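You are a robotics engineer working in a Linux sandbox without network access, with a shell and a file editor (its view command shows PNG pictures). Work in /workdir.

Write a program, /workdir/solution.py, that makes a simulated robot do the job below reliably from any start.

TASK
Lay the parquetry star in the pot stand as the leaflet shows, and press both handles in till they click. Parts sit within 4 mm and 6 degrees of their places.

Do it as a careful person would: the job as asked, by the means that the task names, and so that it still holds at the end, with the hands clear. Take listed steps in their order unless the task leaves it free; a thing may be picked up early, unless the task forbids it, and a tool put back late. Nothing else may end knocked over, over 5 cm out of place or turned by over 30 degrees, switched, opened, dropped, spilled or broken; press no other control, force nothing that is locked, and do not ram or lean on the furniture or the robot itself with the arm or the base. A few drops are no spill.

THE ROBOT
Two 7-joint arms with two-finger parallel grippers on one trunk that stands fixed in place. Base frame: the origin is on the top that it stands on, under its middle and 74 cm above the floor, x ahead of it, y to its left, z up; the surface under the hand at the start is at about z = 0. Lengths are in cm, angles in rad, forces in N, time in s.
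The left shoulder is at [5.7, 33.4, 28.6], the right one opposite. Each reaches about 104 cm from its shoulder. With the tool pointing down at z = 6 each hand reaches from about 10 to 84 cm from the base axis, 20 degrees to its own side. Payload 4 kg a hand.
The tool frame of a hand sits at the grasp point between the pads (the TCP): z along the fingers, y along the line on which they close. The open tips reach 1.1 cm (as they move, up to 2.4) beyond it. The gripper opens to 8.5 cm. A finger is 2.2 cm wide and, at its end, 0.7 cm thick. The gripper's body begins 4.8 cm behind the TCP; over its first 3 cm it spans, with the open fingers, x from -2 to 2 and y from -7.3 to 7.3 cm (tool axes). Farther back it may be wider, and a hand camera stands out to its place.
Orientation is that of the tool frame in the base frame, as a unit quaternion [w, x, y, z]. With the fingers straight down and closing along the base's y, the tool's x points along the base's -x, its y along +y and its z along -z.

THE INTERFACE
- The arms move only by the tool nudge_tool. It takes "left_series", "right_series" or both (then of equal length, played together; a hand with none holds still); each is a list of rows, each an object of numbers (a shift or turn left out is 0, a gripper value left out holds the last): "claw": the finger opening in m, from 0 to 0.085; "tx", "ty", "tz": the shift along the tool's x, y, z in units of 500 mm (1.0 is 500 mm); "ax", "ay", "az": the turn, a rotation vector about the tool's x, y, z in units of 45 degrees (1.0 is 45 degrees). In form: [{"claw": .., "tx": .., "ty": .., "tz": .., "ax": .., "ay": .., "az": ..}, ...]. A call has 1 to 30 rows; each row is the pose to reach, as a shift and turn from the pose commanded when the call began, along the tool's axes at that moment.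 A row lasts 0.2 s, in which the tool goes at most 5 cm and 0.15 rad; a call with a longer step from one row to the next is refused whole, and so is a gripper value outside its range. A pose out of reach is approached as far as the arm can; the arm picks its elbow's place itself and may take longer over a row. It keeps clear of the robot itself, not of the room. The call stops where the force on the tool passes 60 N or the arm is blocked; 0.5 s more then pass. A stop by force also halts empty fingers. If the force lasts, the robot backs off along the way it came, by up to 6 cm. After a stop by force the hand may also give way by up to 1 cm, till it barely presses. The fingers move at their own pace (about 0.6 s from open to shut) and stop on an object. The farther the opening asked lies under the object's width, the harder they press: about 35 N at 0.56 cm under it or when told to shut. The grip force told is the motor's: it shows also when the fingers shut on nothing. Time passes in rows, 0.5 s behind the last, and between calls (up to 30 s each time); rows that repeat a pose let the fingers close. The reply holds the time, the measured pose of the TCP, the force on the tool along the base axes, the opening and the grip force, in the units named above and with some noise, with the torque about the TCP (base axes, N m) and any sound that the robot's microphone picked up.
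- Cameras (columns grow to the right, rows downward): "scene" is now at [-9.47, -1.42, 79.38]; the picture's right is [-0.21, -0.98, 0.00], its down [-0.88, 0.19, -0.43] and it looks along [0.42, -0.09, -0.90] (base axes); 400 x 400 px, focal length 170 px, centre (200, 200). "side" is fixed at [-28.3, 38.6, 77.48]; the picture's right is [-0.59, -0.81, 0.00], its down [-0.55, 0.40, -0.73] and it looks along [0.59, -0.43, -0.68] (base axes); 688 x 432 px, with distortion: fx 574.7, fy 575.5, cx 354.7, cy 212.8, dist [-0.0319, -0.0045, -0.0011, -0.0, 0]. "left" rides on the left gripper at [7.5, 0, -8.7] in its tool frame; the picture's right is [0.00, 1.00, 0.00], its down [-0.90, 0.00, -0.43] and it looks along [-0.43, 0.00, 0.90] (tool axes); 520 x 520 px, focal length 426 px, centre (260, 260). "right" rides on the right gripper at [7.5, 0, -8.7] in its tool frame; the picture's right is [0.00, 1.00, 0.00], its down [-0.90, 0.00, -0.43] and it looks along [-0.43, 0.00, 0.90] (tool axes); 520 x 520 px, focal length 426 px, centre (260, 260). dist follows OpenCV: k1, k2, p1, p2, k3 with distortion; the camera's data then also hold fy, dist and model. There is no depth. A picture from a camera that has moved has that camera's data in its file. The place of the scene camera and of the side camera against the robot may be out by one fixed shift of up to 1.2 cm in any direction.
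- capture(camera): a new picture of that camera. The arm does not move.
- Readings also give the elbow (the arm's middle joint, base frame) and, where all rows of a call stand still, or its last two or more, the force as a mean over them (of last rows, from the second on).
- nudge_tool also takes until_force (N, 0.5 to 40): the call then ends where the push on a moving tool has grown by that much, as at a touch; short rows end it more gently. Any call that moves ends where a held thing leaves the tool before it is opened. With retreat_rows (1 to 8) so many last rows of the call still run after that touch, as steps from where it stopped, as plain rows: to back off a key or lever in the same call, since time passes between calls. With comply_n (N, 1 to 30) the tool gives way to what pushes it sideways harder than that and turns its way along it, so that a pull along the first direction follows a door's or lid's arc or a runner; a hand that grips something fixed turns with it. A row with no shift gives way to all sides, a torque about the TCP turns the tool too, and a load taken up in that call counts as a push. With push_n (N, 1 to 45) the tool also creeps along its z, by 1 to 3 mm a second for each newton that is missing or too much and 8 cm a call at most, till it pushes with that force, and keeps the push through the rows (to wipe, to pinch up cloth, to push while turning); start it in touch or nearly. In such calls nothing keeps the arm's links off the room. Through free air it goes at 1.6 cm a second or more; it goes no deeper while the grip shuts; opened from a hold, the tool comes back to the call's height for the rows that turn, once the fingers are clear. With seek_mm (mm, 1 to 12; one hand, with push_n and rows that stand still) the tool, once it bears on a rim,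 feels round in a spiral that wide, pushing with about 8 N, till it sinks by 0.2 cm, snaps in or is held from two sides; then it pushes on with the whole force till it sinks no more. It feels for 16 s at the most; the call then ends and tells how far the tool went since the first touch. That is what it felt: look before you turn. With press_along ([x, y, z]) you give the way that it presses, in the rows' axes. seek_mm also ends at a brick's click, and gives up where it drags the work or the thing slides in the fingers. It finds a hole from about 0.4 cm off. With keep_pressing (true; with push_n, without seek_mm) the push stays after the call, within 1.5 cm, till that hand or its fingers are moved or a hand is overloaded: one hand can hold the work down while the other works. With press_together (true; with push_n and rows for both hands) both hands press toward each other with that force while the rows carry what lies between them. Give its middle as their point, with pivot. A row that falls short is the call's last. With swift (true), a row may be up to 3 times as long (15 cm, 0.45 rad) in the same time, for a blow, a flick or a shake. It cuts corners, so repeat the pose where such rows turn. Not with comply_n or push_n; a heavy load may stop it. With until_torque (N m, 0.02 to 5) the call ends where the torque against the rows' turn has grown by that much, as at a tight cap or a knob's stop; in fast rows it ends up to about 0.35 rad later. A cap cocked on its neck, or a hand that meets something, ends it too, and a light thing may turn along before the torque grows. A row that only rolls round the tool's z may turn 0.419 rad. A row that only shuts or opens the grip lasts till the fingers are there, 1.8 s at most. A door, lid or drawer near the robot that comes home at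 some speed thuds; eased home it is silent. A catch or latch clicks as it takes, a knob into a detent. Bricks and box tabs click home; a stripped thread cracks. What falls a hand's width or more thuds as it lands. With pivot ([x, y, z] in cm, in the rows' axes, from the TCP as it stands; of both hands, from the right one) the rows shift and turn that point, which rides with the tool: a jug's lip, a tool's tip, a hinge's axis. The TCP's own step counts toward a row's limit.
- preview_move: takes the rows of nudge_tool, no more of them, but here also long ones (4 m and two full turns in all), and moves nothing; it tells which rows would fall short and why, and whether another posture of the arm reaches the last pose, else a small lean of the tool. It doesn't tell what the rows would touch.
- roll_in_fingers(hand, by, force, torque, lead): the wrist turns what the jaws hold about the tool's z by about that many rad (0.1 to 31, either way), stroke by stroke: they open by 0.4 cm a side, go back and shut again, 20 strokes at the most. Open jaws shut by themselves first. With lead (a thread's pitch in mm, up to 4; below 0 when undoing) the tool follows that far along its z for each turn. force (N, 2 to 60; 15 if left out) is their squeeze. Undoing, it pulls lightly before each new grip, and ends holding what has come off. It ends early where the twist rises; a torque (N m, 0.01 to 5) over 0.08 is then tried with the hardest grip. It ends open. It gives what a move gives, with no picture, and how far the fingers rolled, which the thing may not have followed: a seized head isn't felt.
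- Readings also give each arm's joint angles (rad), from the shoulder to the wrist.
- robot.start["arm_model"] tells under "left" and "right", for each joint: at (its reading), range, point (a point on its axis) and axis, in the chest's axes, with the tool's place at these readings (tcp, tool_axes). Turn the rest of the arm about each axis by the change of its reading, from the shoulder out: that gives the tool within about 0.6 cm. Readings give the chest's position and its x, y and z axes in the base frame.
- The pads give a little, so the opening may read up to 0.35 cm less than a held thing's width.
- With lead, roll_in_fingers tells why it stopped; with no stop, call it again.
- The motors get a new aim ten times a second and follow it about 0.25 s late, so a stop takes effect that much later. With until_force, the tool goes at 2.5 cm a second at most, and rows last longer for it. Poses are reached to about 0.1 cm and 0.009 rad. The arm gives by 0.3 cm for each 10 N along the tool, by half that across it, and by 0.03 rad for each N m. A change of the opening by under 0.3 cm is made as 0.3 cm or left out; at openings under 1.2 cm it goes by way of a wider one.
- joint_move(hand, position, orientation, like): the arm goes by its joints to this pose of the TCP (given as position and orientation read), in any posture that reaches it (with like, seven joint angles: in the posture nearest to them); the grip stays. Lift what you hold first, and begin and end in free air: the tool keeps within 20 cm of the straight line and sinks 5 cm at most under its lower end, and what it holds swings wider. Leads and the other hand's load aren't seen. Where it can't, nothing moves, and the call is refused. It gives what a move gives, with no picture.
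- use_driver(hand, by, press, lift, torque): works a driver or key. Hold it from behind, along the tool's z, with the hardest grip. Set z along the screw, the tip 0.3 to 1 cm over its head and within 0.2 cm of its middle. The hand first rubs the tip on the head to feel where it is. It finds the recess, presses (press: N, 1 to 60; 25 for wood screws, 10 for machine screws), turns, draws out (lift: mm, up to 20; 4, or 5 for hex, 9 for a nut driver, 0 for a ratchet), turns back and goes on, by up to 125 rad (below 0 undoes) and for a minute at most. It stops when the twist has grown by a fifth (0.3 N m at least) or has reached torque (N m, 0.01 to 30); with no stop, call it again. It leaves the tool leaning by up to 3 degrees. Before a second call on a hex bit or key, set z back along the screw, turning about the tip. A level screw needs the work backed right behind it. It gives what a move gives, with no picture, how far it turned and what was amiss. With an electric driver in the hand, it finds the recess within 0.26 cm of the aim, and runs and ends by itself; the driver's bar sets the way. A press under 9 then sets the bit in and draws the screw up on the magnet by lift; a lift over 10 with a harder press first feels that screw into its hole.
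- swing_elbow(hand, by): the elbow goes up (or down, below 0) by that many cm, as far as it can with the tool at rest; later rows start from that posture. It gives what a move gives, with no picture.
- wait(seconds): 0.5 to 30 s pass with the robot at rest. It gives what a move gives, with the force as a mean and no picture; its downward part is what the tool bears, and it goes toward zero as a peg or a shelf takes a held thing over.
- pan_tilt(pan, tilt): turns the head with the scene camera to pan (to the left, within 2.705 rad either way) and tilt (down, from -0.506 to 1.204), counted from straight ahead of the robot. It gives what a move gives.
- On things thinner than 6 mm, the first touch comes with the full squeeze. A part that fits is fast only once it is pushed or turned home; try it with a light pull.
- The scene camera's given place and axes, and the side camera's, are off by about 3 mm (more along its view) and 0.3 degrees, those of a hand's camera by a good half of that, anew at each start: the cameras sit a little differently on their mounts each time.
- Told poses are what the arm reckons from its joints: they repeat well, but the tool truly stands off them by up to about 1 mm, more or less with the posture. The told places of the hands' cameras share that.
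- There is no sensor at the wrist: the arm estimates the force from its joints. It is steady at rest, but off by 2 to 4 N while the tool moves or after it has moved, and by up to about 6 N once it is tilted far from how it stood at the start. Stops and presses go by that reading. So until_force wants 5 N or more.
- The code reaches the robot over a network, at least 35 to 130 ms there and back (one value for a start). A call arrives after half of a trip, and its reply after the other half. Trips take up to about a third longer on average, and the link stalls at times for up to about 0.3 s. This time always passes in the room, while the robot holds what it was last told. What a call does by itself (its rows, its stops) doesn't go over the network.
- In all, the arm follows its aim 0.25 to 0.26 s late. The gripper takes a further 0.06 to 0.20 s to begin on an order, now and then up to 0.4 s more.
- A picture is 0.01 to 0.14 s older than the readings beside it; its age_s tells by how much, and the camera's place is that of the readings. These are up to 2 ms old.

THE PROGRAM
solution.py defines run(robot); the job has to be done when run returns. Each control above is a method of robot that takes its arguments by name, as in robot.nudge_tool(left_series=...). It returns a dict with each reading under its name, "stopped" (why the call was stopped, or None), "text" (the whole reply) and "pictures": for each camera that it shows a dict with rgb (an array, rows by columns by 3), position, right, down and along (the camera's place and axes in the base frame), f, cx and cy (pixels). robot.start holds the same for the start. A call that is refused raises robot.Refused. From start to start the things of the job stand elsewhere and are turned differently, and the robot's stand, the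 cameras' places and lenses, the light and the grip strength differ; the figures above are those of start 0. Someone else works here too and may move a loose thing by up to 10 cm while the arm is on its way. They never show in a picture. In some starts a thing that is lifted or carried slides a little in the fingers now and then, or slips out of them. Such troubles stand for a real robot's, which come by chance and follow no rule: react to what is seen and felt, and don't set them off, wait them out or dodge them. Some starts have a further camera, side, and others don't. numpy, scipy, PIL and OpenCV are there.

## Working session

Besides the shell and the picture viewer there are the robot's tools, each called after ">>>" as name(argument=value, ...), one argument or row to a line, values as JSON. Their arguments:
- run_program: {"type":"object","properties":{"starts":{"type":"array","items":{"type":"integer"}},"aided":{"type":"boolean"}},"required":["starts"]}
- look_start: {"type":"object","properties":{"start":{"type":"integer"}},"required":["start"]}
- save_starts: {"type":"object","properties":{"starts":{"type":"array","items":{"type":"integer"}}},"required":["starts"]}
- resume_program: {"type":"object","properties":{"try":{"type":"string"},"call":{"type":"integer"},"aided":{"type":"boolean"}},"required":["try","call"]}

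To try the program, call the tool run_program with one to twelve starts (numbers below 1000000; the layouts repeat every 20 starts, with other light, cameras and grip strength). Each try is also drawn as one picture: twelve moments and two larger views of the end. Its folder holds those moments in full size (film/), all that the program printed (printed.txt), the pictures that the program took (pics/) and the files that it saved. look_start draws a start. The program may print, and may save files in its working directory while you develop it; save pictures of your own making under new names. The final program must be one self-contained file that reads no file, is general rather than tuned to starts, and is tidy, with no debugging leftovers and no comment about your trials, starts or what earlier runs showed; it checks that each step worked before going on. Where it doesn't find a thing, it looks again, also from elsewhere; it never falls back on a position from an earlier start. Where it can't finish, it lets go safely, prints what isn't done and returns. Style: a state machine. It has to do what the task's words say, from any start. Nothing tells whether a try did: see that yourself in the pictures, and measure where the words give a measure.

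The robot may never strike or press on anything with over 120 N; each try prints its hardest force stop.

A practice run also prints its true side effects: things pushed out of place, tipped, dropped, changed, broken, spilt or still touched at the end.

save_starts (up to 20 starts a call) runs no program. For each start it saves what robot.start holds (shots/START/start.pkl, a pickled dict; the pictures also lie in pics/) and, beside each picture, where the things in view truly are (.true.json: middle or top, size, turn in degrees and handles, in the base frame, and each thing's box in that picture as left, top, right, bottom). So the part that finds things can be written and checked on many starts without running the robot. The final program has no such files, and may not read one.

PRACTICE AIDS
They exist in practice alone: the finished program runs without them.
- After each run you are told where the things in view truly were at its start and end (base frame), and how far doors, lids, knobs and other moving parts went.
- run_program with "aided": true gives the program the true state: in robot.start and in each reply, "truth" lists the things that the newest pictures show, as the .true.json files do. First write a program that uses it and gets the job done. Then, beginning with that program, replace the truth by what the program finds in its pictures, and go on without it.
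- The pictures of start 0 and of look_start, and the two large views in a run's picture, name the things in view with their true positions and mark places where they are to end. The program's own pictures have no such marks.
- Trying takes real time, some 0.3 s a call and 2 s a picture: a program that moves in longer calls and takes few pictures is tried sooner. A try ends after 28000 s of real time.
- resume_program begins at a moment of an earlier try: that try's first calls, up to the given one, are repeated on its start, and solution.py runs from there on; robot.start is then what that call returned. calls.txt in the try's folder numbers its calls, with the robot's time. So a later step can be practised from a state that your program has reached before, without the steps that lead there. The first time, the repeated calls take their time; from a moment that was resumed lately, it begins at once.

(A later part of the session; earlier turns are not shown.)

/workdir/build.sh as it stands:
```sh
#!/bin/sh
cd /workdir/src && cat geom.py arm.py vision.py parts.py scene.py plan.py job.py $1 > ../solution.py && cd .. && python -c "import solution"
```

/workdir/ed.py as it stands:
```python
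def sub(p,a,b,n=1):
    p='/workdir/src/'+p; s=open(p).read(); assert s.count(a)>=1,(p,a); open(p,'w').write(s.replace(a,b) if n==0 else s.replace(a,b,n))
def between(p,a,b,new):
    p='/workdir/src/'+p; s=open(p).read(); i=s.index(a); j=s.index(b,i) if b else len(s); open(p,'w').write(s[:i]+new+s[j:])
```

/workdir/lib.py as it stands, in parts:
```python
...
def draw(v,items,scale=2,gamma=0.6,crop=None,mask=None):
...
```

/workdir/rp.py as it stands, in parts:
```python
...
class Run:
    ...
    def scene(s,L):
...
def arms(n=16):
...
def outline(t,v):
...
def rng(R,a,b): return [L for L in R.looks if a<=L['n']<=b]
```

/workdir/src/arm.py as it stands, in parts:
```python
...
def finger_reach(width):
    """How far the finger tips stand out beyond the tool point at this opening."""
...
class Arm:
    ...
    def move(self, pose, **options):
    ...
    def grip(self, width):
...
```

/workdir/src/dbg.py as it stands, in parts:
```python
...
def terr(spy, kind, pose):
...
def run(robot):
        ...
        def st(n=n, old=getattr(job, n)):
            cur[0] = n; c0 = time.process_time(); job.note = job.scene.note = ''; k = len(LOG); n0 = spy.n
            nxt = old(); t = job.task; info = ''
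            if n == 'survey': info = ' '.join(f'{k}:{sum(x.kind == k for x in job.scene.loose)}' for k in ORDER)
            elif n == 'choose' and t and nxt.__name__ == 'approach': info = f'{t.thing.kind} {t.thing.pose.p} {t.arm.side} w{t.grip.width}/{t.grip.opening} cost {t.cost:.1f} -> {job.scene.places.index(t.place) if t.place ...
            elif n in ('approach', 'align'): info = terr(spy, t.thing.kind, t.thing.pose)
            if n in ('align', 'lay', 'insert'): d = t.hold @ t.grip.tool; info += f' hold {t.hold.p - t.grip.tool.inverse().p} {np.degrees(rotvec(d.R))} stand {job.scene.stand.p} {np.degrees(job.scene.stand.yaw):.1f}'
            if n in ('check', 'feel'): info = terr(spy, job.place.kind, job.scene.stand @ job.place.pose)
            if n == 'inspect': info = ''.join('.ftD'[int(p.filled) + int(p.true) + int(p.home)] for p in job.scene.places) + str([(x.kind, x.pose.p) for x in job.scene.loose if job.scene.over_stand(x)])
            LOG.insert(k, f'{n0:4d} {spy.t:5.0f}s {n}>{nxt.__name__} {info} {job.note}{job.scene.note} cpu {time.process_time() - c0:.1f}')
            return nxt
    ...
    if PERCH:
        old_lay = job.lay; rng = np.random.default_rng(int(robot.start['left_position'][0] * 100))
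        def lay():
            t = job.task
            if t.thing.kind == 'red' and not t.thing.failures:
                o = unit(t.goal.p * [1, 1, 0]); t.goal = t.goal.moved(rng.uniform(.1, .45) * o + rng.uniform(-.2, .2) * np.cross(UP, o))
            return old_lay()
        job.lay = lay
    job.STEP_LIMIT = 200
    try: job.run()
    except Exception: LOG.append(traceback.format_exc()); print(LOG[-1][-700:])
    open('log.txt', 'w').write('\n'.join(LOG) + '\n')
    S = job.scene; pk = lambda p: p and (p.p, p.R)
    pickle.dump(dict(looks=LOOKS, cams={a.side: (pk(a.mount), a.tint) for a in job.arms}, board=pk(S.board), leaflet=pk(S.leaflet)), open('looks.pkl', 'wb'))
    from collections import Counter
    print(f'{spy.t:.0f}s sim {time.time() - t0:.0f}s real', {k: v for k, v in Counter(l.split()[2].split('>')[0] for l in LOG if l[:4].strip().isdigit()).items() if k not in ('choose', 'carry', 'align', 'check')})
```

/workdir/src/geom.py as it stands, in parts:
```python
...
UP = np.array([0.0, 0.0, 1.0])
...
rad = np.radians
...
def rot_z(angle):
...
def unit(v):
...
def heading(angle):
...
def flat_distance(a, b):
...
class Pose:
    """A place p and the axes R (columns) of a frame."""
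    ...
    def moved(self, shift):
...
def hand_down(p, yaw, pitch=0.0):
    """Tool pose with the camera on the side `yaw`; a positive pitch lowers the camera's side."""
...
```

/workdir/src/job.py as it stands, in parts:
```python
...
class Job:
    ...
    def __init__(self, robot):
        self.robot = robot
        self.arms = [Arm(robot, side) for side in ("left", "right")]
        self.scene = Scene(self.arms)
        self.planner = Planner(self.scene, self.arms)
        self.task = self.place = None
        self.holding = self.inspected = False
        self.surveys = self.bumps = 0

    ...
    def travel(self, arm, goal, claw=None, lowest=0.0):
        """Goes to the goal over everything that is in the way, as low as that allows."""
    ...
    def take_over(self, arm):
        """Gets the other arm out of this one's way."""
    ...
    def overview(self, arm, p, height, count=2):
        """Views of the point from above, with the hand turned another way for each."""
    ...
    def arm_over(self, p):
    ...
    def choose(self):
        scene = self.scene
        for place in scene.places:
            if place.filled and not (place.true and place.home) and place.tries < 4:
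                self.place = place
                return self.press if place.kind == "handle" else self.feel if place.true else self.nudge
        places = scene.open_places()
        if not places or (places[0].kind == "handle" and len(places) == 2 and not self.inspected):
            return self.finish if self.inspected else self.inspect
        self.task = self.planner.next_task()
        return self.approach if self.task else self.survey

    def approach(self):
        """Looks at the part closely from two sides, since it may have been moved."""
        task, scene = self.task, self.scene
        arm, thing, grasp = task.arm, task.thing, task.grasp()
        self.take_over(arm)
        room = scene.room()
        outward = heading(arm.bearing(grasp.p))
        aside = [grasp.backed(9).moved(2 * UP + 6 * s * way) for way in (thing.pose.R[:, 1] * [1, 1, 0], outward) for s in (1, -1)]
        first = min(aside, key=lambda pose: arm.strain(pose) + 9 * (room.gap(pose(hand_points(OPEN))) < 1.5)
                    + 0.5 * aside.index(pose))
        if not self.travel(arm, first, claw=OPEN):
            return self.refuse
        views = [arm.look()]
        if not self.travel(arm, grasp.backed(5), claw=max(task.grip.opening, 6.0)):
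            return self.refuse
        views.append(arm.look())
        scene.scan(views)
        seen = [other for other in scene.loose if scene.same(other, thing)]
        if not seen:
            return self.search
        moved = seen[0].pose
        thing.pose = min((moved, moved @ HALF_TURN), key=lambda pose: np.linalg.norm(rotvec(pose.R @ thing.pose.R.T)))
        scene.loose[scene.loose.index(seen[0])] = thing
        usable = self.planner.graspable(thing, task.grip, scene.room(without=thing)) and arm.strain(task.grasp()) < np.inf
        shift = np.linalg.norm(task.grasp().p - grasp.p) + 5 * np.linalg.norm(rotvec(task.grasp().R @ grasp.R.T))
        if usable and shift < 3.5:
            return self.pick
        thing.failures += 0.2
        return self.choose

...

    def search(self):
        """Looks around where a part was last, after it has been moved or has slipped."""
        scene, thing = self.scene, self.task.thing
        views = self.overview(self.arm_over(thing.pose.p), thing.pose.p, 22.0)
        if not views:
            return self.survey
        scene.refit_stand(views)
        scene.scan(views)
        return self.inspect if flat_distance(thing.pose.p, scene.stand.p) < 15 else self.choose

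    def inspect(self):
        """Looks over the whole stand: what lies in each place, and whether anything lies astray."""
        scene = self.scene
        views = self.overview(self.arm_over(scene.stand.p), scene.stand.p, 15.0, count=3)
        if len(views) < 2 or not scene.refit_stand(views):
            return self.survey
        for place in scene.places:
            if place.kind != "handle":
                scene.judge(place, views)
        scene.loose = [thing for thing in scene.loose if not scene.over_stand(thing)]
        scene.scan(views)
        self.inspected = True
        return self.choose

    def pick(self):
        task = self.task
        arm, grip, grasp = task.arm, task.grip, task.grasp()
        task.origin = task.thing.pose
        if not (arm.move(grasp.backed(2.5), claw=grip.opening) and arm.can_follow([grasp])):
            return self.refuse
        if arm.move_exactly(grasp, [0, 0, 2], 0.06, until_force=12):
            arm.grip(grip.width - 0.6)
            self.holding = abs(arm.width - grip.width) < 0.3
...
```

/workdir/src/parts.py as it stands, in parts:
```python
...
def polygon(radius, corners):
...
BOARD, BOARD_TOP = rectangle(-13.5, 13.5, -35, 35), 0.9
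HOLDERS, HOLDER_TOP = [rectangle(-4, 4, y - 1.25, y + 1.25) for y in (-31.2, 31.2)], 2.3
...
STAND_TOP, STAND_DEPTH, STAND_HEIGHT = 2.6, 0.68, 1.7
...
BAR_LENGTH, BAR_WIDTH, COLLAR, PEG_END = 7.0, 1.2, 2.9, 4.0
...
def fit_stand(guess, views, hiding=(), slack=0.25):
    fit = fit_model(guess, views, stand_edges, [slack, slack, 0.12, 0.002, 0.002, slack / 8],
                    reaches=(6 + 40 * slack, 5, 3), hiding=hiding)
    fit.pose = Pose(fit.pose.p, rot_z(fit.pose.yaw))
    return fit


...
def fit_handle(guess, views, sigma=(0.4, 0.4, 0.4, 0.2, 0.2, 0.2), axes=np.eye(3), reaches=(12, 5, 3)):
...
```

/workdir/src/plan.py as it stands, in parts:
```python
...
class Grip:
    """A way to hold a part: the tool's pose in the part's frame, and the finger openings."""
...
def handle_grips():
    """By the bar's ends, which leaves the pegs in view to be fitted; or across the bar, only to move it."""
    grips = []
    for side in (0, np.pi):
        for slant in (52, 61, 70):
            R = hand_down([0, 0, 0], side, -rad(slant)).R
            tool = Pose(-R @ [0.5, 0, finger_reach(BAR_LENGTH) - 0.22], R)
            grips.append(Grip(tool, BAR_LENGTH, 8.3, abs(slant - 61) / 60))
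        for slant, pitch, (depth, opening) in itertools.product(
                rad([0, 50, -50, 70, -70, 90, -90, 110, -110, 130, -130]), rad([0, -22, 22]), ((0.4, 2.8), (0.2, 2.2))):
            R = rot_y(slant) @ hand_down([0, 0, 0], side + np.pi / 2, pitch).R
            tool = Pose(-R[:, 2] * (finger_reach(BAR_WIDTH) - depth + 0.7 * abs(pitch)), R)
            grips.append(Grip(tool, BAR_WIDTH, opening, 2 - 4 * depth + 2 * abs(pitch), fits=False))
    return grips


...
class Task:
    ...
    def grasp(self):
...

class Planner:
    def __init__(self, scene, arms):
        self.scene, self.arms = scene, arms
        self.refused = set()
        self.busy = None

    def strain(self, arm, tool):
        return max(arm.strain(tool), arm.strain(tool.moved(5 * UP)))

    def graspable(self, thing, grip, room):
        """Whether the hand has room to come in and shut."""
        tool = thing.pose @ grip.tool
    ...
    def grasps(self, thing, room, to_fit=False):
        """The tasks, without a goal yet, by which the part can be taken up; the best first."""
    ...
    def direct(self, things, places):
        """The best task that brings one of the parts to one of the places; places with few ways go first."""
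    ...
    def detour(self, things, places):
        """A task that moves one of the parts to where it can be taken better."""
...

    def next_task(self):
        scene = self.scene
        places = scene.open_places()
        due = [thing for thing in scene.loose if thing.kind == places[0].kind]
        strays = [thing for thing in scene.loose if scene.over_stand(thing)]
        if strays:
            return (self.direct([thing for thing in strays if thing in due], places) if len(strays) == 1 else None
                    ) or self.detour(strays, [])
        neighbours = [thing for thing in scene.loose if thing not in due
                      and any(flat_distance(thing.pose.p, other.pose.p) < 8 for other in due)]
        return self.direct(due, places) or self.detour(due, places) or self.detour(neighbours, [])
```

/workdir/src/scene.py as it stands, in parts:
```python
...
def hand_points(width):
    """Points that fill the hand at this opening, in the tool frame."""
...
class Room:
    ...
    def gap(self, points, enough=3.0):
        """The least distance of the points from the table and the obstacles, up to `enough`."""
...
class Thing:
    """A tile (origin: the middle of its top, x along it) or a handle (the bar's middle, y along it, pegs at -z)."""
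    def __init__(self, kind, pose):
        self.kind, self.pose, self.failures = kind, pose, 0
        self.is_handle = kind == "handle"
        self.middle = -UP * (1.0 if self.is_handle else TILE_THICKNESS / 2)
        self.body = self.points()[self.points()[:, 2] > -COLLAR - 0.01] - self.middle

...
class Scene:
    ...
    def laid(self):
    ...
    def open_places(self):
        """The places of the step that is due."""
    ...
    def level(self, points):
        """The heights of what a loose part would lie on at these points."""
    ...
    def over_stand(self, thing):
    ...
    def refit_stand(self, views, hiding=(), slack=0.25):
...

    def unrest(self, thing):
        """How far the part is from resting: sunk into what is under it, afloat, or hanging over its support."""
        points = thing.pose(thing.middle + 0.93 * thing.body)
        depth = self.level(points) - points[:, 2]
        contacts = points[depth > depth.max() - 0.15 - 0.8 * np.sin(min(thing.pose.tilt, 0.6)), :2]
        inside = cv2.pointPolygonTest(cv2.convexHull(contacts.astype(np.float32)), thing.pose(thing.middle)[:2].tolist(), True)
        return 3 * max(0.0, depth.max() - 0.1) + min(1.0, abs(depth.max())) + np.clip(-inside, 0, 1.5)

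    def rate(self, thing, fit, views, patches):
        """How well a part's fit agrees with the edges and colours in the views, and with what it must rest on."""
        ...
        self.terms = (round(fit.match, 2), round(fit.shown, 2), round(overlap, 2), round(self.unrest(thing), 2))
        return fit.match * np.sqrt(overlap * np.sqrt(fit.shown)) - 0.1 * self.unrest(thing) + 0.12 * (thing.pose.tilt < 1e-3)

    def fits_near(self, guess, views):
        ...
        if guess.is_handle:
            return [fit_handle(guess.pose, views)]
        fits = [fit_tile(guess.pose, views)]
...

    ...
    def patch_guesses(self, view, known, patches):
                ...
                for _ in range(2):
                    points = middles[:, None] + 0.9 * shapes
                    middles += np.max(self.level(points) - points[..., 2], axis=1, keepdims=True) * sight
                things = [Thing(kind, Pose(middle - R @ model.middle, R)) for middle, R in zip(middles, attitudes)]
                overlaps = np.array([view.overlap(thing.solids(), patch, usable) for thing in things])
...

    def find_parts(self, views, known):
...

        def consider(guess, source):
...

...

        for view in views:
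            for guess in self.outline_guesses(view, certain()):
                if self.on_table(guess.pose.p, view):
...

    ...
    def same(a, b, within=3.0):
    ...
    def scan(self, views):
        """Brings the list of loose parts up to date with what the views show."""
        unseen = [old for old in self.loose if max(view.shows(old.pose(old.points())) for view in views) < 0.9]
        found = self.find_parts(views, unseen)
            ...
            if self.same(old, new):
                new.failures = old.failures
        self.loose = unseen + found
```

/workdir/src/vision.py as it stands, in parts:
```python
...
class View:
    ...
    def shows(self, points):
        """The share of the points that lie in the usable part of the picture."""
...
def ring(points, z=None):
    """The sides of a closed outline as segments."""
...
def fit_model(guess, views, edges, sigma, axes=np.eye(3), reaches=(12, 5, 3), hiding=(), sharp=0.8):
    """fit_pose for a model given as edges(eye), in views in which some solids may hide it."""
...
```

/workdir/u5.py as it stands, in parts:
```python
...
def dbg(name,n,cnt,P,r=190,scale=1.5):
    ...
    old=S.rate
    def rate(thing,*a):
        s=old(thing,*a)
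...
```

View /workdir/v/a.png

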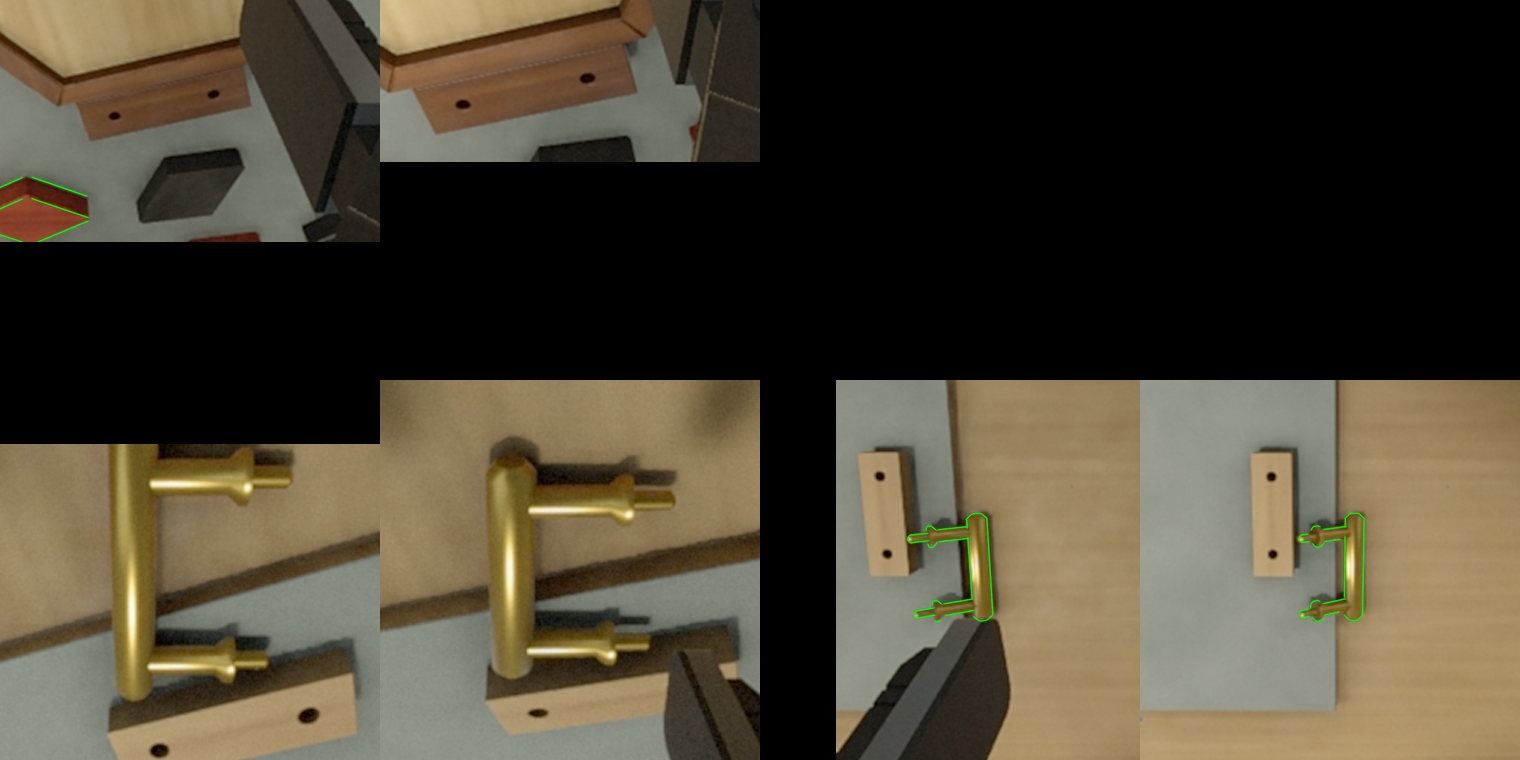

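```bash
cd /workdir && cat > e1.py <<'EOF'
from ed import *
between('scene.py','    def unrest(self','    def rate(','''    def levels_about(self, points, slack):
        """The lowest and the highest level within the slack of each point."""
        levels = self.level(points[..., None, :] + ring(polygon(slack, 5), 0.0)[:, 0])
        return levels.min(axis=-1), levels.max(axis=-1)

    def unrest(self, thing):
        """How far the part is from resting: sunk into what is under it, afloat, or hanging over its support."""
        points = thing.pose(thing.middle + thing.body)
        sunk, touch = self.levels_about(points, 0.45) - points[:, 2]
        contacts = points[touch > min(0.0, touch.max()) - 0.15 - 0.4 * np.sin(min(thing.pose.tilt, 0.6)), :2]
        inside = cv2.pointPolygonTest(cv2.convexHull(contacts.astype(np.float32)), thing.pose(thing.middle)[:2].tolist(), True)
        return 4 * np.clip(sunk.max() - 0.05, 0, 0.6) + np.clip(-touch.max(), 0, 1) + np.clip(-inside, 0, 1.5)

''')
sub('scene.py','''                    points = middles[:, None] + 0.9 * shapes
                    middles += np.max(self.level(points) - points[..., 2], axis=1, keepdims=True) * sight
''','''                    points = middles[:, None] + shapes[:, ::2]
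                    middles += np.max(self.levels_about(points, 0.6)[0] - points[..., 2], axis=1, keepdims=True) * sight
''')
sub('scene.py','''        for view in views:
            for guess in self.outline_guesses''','''        for old in self.loose:
            if old not in known:
                consider(old, max(views, key=lambda view: view.shows(old.pose(old.points()))))
        for view in views:
            for guess in self.outline_guesses''')
EOF
python e1.py && ./build.sh dbg.py && OMP_NUM_THREADS=1 OPENBLAS_NUM_THREADS=1 timeout 570 python u4.py 014_start0 014_start9 013_start17; python - <<'EOF'
from u5 import *
a=dbg('014_start9',69,2,[34.5,8.4,2.6])+dbg('014_start9',654,2,[32.1,41,1])
R=Run('014_start9'); c=[t['centre'] for L in rng(R,284,290) for t in L['truth'] if 'red' in t['name'] and t['centre'][2]>2.7]; print(c)
b=dbg('014_start9',284,2,c[0])+dbg('013_start17',284,2,[30,19,2])
cv2.imwrite('v/a.png',np.vstack([np.hstack(a),np.hstack(b)]))
EOF
```

```text
014_start0 522 approach BAD red [0.84 0.04 0.11] tilt 34/39 ((0.74), 1, 0.95, 0.85, (0.68), (0.11))
014_start0 626 survey BAD red [ 0.08 -0.16  0.12] tilt 29/35 ((0.87), 2, 0.98, 0.83, (0.88), (0.05))
014_start9 69 approach BAD cream [ 0.01 -0.05  0.04] tilt 9/0 ((0.76), 2, 0.9, 1.0, (0.87), (0.75))
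014_start9 119 approach MISS black diamond [ 32.  -12.1   1.6] tilt 0
014_start9 234 approach BAD handle [ 1.6 -1.1 -0.2] tilt 7/125 ((0.31), 1, 0.48, 1.0, (0.53), (0.38))
014_start9 654 approach MISS bar handle [ 28.3 -29.7   1.6] tilt 124
013_start17 210 survey BAD handle [ 0.04 -0.04  0.08] tilt 90/101 ((0.75), 2, 0.86, 0.91, (0.79), (0.0))
013_start17 239 approach BAD red [0.11 0.71 0.26] tilt 0/23 ((0.68), 1, 0.73, 0.75, (0.74), (0.15))
013_start17 284 approach BAD red [0.41 0.29 0.5 ] tilt 24/23 ((0.77), 1, 0.87, 1.0, (0.8), (0.09))
104 groups 9 issues; tile scores [0.57 0.69 0.82 0.92] handles [0.31 0.54 0.75] time [ 2.81 15.02 34.26]
014_start9 69
   0.76 cream [34.44  8.3   3.23] 0 (0.69, 1.0, 0.86, 0.0)
   0.76 cream [34.44  8.3   3.23] 0 (0.69, 1.0, 0.85, 0.0)
   0.76 cream [34.45  8.43  3.28] 9 (0.9, 1.0, 0.87, 0.75)
   0.76 cream [34.44  8.3   3.23] 0 (0.69, 1.0, 0.86, 0.0)
014_start9 654
   0.32 handle [30.61 41.5   0.93] 88 (0.66, 0.92, 0.74, 2.4)
   0.28 handle [30.8  42.09  1.27] 135 (0.45, 0.9, 0.55, 0.49)
   0.22 handle [30.7  41.84  1.12] 91 (0.56, 0.9, 0.61, 2.08)
   0.18 handle [30.7  41.83  0.77] 114 (0.52, 0.91, 0.67, 2.33)
[]Traceback (most recent call last):
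  File "<stdin>", line 4, in <module>
IndexError: list index out of range
```

```bash
cd /workdir && sed -i 's/- 0.1 \* self.unrest(thing) + 0.12 \*/- 0.13 * self.unrest(thing) + 0.14 */' src/scene.py && python - <<'EOF'
from u5 import *
R=Run('014_start9'); Ls=[L for L in R.looks if L['n']>=654][:2]; V=[R.view(L) for L in Ls]; S=R.scene(Ls[-1])
print(S.board.p,S.board.yaw, Ls[0]['pose'][0], [t for t in Ls[0]['truth'] if 'handle' in t['name'] or 'holder' in t['name']])
g=Pose(*Ls[0]['pose']); ims=[]
for k in range(3):
    f=fit_handle(g,V); g=f.pose; t=Thing('handle',g); pts=g(t.middle+t.body); lo,hi=S.levels_about(pts,.45); i=np.argmax(lo-pts[:,2])
    print(g.p,np.degrees(g.tilt),np.degrees(np.arcsin(g.R[2,1])),f.match,S.unrest(t),pts[i],lo[i])
hold=np.vstack([S.board(ring(h,1.4)) for h in HOLDERS]+[S.board(ring(BOARD,0.))])
ims=[draw(v,[(outline(t,v),(0,255,0)),(hold,(255,0,255))],scale=1.5) for v in V]
cv2.imwrite('v/a.png',np.hstack(ims))
EOF
```

```text
[31.92  5.01  0.9 ] -0.0017166061525820126 [30.56 41.4   0.8 ] [{'name': 'bar handle', 'centre': [32.1, 41.0, 1.1], 'size': [1.3, 7.0, 4.6], 'yaw': 62.0, 'tilt': 88, 'foot_top_z': [-0.2, 2.5]}, {'name': 'bar handle', 'centre': [28.3, -29.7, 1.6], 'size': [1.3, 7.0, 4.6], 'yaw': -90.0, 'tilt': 124, 'foot_top_z': [-0.3, 3.4]}]
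[30.58 41.45  1.26] 87.67892225522672 10.906241117950504 0.8748464203694171 0.0 [33.99 42.67  0.05] 0.0
[30.58 41.45  1.26] 87.66145040510796 10.92706858650983 0.8747480032224644 0.0 [33.99 42.67  0.05] 0.0
[30.58 41.45  1.26] 87.66256044224536 10.926684902698328 0.8747570521669232 0.0 [33.99 42.67  0.05] 0.0
```

View /workdir/v/a.png

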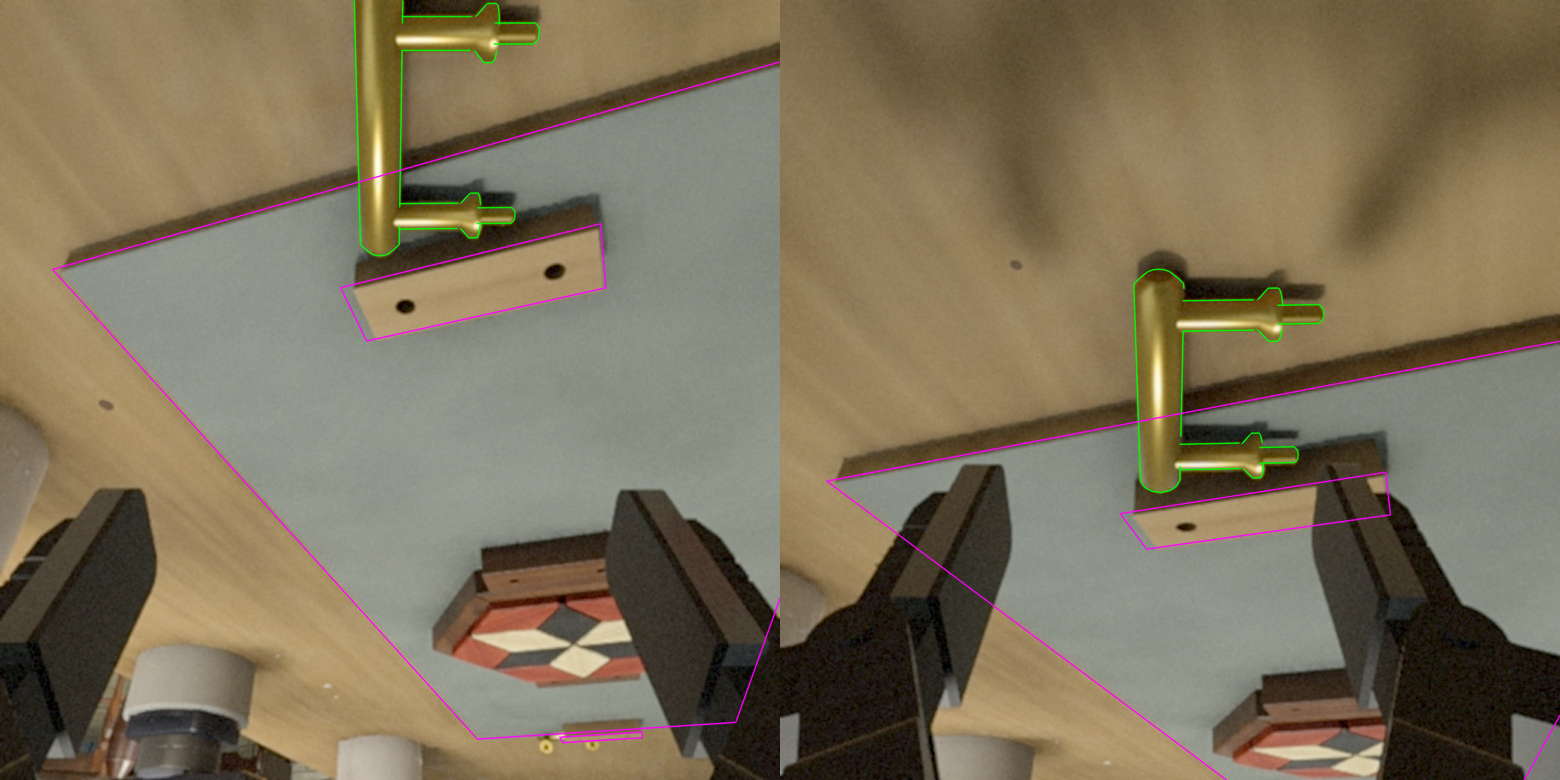

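```bash
cd /workdir && cat > e1.py <<'EOF'
from ed import *
sub('scene.py','return [fit_handle(guess.pose, views)]','return [fit_handle(guess.pose, views, (0.6, 0.6, 0.6, 0.2, 0.2, 0.2), reaches=(24, 12, 5, 3))]')
sub('plan.py','''        for slant, pitch, (depth, opening) in itertools.product(''','''        for slant, offset in itertools.product(rad([0, 35, 80, 95, 110, 125, 140]), (0.5, -0.5)):
            R = hand_down([0, 0, 0], side, -slant).R
            grips.append(Grip(Pose(-R @ [offset, 0, finger_reach(BAR_LENGTH) - 0.25], R), BAR_LENGTH, 8.2, 1.6, fits=False))
        for slant, pitch, (depth, opening) in itertools.product(''')
sub('plan.py','''or across the bar, only to move it."""''','''or in other ways, only to move it."""''')
sub('plan.py','''class Planner:''','''class Shove:
    """A push with shut fingers, from one tool pose to another, that moves a part into the open."""

    def __init__(self, cost, arm, thing, start, end):
        self.cost, self.arm, self.thing, self.start, self.end = cost, arm, thing, start, end


class Planner:''')
sub('plan.py','''    def next_task(self):
        scene = self.scene
        places = scene.open_places()
        due = [thing for thing in scene.loose if thing.kind == places[0].kind]
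        strays = [thing for thing in scene.loose if scene.over_stand(thing)]
        if strays:
            return (self.direct([thing for thing in strays if thing in due], places) if len(strays) == 1 else None
                    ) or self.detour(strays, [])
        neighbours = [thing for thing in scene.loose if thing not in due
                      and any(flat_distance(thing.pose.p, other.pose.p) < 8 for other in due)]
        return self.direct(due, places) or self.detour(due, places) or self.detour(neighbours, [])
''','''    def shove(self, thing):
        """The push that leaves the part most in the open, or None."""
        scene, room, fingers = self.scene, self.scene.room(without=thing), hand_points(0.0)
        points, middle = thing.pose(thing.points()), thing.pose(thing.middle)
        body = thing.pose(thing.middle + 0.85 * thing.body) + 0.15 * UP
        around = ring(polygon(4.8, 16), 0.0)[:, 0] + (points[:, 2].min() + 0.5) * UP
        shoves = []
        for yaw, length, arm in itertools.product(rad(np.arange(0, 360, 15)), (1.5, 3.0), self.arms):
            way = heading(yaw)
            along, across, _ = ((points - middle) @ rot_z(yaw)).T
            front = np.abs(across) < 1.2
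            if not front.any() or room.gap(np.vstack([body + t * length * way for t in (0.3, 0.6, 1)]), 0.1) < 0:
                continue
            for z in np.arange(max(points[front, 2].max() - 1.5, 0.25), points[front, 2].max() - 0.3, 0.15):
                p = middle * [1, 1, 0] + (along[front & (points[:, 2] > z)].min() - 0.7) * way + (z + finger_reach(0)) * UP
                touch = min((hand_down(p, yaw + side) for side in (np.pi / 2, -np.pi / 2)), key=arm.strain)
                start, end = touch.moved(-0.7 * way), touch.moved(length * way)
                if room.gap(np.vstack([pose(fingers) for pose in (start, touch, touch.moved(length / 2 * way), end)]), 0.2) > 0.15:
                    target = (middle + length * way) * [1, 1, 0]
                    crowded = np.mean([room.gap((target + spot)[None], 0.1) < 0 for spot in around])
                    cost = (4 * crowded + 2 * scene.level(target) / STAND_TOP + 0.3 * max(arm.strain(start), arm.strain(end))
                            + 0.3 * (z - points[:, 2].min()) + 0.02 * flat_distance(target, scene.board.p))
                    shoves.append(Shove(cost + 2 * ((arm, thing, "shove") in self.refused), arm, thing, start, end))
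                    break
        return min((shove for shove in shoves if shove.cost < np.inf), key=lambda shove: shove.cost, default=None)

    def wanted(self):
        """The loose parts to deal with now: any that lie on the stand, else those of the step that is due."""
        scene = self.scene
        things = [thing for thing in scene.loose if thing.failures < self.FAILURE_LIMIT]
        return ([thing for thing in things if scene.over_stand(thing)]
                or [thing for thing in things if thing.kind == scene.open_places()[0].kind])

    def next_task(self):
        things, places = self.wanted(), self.scene.open_places()
        if any(self.scene.over_stand(thing) for thing in things):
            fitting = len(things) == 1 and things[0].kind == places[0].kind
            return (fitting and self.direct(things, places)) or self.detour(things, [])
        return self.direct(things, places) or self.detour(things, places)

    def make_room(self, thing):
        """A task that takes one of the part's neighbours away."""
        return self.detour([other for other in self.scene.loose
                            if other is not thing and flat_distance(thing.pose.p, other.pose.p) < 7], [])
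''')
sub('plan.py','''class Planner:
''','''class Planner:
    FAILURE_LIMIT = 9

''')
sub('scene.py','self.kind, self.pose, self.failures = kind, pose, 0','self.kind, self.pose, self.failures, self.seen_closely = kind, pose, 0, False')
sub('job.py','''        self.task = self.planner.next_task()
        return self.approach if self.task else self.survey
''','''        self.task = self.planner.next_task()
        if self.task:
            return self.approach
        self.thing = min(self.planner.wanted(), key=lambda thing: thing.failures, default=None)
        if self.thing is None:
            return self.survey
        self.thing.failures += 0.5
        return self.shove if self.thing.seen_closely else self.search
''')
sub('job.py','self.task = self.place = None','self.task = self.thing = self.place = None')
sub('job.py','''        arm, thing, grasp = task.arm, task.thing, task.grasp()
        self.take_over(arm)
''','''        arm, thing, grasp = task.arm, task.thing, task.grasp()
        self.thing = thing
        self.take_over(arm)
''')
between('job.py','    def search(self):','    def inspect','''    def search(self):
        """Looks around where a part was last, after it has been moved, has slipped or can't be taken."""
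        scene, p = self.scene, self.thing.pose.p
        views = self.overview(self.arm_over(p), p, 19.0, count=3)
        if not views:
            return self.survey
        scene.refit_stand(views)
        scene.scan(views)
        for thing in scene.loose:
            thing.seen_closely = flat_distance(thing.pose.p, p) < 6
        return self.inspect if flat_distance(p, scene.stand.p) < 15 else self.choose

    def shove(self):
        """Pushes a part that no grip fits into the open, or else takes a neighbour away."""
        shove = self.planner.shove(self.thing)
        if shove is None or self.thing.failures % 3 >= 2:
            self.task = self.planner.make_room(self.thing)
            if self.task or shove is None:
                return self.approach if self.task else self.survey
        arm = shove.arm
        self.take_over(arm)
        if not self.travel(arm, shove.start.moved(3.5 * UP), claw=0):
            self.planner.refused.add((arm, self.thing, "shove"))
            return self.choose
        arm.grip(0)
        if arm.move(shove.start, until_force=7, step=1.0):
            arm.move(shove.end, until_force=10, step=0.5)
            arm.move(arm.aim.moved(0.5 * unit(shove.start.p - shove.end.p)))
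        arm.move(arm.aim.moved(4 * UP))
        return self.search

''')
sub('scene.py','new.failures = old.failures','new.failures, new.seen_closely = old.failures, old.seen_closely')
sub('job.py','''        scene.loose = [thing for thing in scene.loose if not scene.over_stand(thing)]
''','')
sub('scene.py','''        unseen = [old for old in self.loose if max''','''        self.loose = [old for old in self.loose if not any(self.same(old, part, 1.5) for part in self.laid())]
        unseen = [old for old in self.loose if max''')
sub('dbg.py',"""            elif n in ('approach', 'align')""","""            elif n in ('search', 'shove'): info = ' '.join(f'{x.kind} {x.pose.p} {terr(spy, x.kind, x.pose)}' for x in job.scene.loose if flat_distance(x.pose.p, job.thing.pose.p) < 6)
            elif n in ('approach', 'align')""")
EOF
python e1.py && ./build.sh dbg.py && python - <<'EOF'
from u5 import *
a=dbg('014_start9',654,2,[32.1,41,1])
R=Run('014_start9'); Ls=[L for L in R.looks if L['n']>=615][:8]; V=[R.view(L) for L in Ls]; S=R.scene(Ls[-1]); S.scan(V)
A=arms(9); P=Planner(S,A)
for t in S.loose:
    t0=time.time(); G=list(P.grasps(t,S.room(t))); s=P.shove(t)
    print(t.kind,t.pose.p,len(G),[(g.grip.width,g.grip.fits,round(g.cost,1)) for g in G[:4]], s and (round(s.cost,2),s.arm.side,s.start.p,s.end.p),time.time()-t0)
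R=Run('014_start0'); Ls=[L for L in R.looks if L['n']>=581][:2]; V=[R.view(L) for L in Ls]; S=R.scene(Ls[-1]); S.scan(V); P=Planner(S,arms(0))
for t in S.loose:
    t0=time.time(); G=list(P.grasps(t,S.room(t))); s=P.shove(t)
    print(S.stand.p,t.kind,t.pose.p,np.degrees(t.pose.tilt),len(G),[(g.grip.width,g.grip.fits,round(g.cost,1)) for g in G[:4]], s and (round(s.cost,2),s.arm.side,s.start.p,s.end.p),time.time()-t0)
EOF
timeout 500 python t13.py
```

```text
014_start9 654
   0.81 handle [30.58 41.45  1.26] 88 (0.87, 0.95, 0.87, 0.0)
   0.81 handle [30.58 41.45  1.26] 88 (0.88, 0.95, 0.87, 0.0)
   0.8 handle [30.58 41.45  1.26] 88 (0.87, 0.95, 0.87, 0.0)
   0.18 handle [30.84 42.18  1.29] 122 (0.49, 0.9, 0.6, 1.5)
handle [ 28.24 -31.11   0.54] 3 [(7.0, False, 1.6), (7.0, False, 2.1), (7.0, False, 3.3)] (np.float64(2.54), 'left', array([ 24.71, -26.76,   3.83]), array([ 27.32, -29.38,   3.83])) 0.8030624389648438
handle [30.44 41.7   0.87] 10 [(1.2, False, np.float64(1.0)), (1.2, False, np.float64(1.6)), (1.2, False, np.float64(1.8)), (1.2, False, np.float64(2.4))] None 0.1591167449951172
[31.89 -5.09  2.43] red [ 23.99 -11.87   2.73] 31.867990065277837 14 [(3.55, False, 0.5), (3.55, True, 0.6), (3.55, False, 0.7), (3.55, True, 0.7)] (np.float64(2.2), 'left', array([ 26.84, -11.06,   5.61]), array([ 23.27, -12.02,   5.61])) 1.2127950191497803
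0 16 hL2.3 hR1.7 1.8
1 16 hL1.7 hR2.7* hR1.7 1.8
2 16 cL1.6 hR0.1* hR1.7 hR0.4* hL1.7 1.3
3 16 hL1.7 hR1.7* hR1.7 2.0
4 16 rR1.2 hR1.7 hR0.4* hL2.0 2.0
5 16 hL1.6 hR1.9 1.9
6 16 cL4.1 rL1.6 rR0.6* hR1.8 hR0.7* hL0.7 1.6
7 16 rL1.3 hL2.0 hR1.6 2.2
8 16 hL1.7 hR1.6 1.5
9 16 rR1.4 hL1.6 hL1.6* hR1.8 1.6
10 16 rL1.3 hL1.0 hR1.9 1.5
11 16 hL2.5 hR1.9* hL1.8 1.5
12 16 cL1.6 hL0.8 hL2.8 1.3
13 16 rL1.3 hR0.1* hR1.7 hR0.4* hR1.9 1.5
14 16 rL1.3 hR1.6 hR1.9 1.6
15 16 rL1.3 hL2.0 hR1.9* hR1.7 1.8
16 16 rL1.4 hL0.7 hR0.9 1.4
17 16 hR0.7 hR1.6 2.3
18 16 cL1.6 rL1.3 hR2.0 hL1.2 1.4
19 16 hL2.4 hR3.1 1.7
```

```bash
cd /workdir && cat > e1.py <<'EOF'
from ed import *
sub('parts.py','''    fit = fit_model(guess, views, stand_edges, [slack, slack, 0.12, 0.002, 0.002, slack / 8],
                    reaches=(6 + 40 * slack, 5, 3), hiding=hiding)
    fit.pose = Pose(fit.pose.p, rot_z(fit.pose.yaw))
''','''    sigma = [slack, slack, 0.08, 0.002, 0.002, slack / 8]
    fit = fit_model(Pose([*guess.p[:2], STAND_TOP], guess.R), views, stand_edges, sigma,
                    reaches=(8 + 40 * slack, 5, 3), hiding=hiding)
    x, y, z = fit.pose.p
    fit.pose = Pose([x, y, np.clip(z, STAND_TOP - 0.1, STAND_TOP + 0.1)], rot_z(fit.pose.yaw))
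''')
sub('dbg.py','STEP_LIMIT = 200','STEP_LIMIT = 260')
EOF
python e1.py && ./build.sh dbg.py
```

```text
(no output)
```

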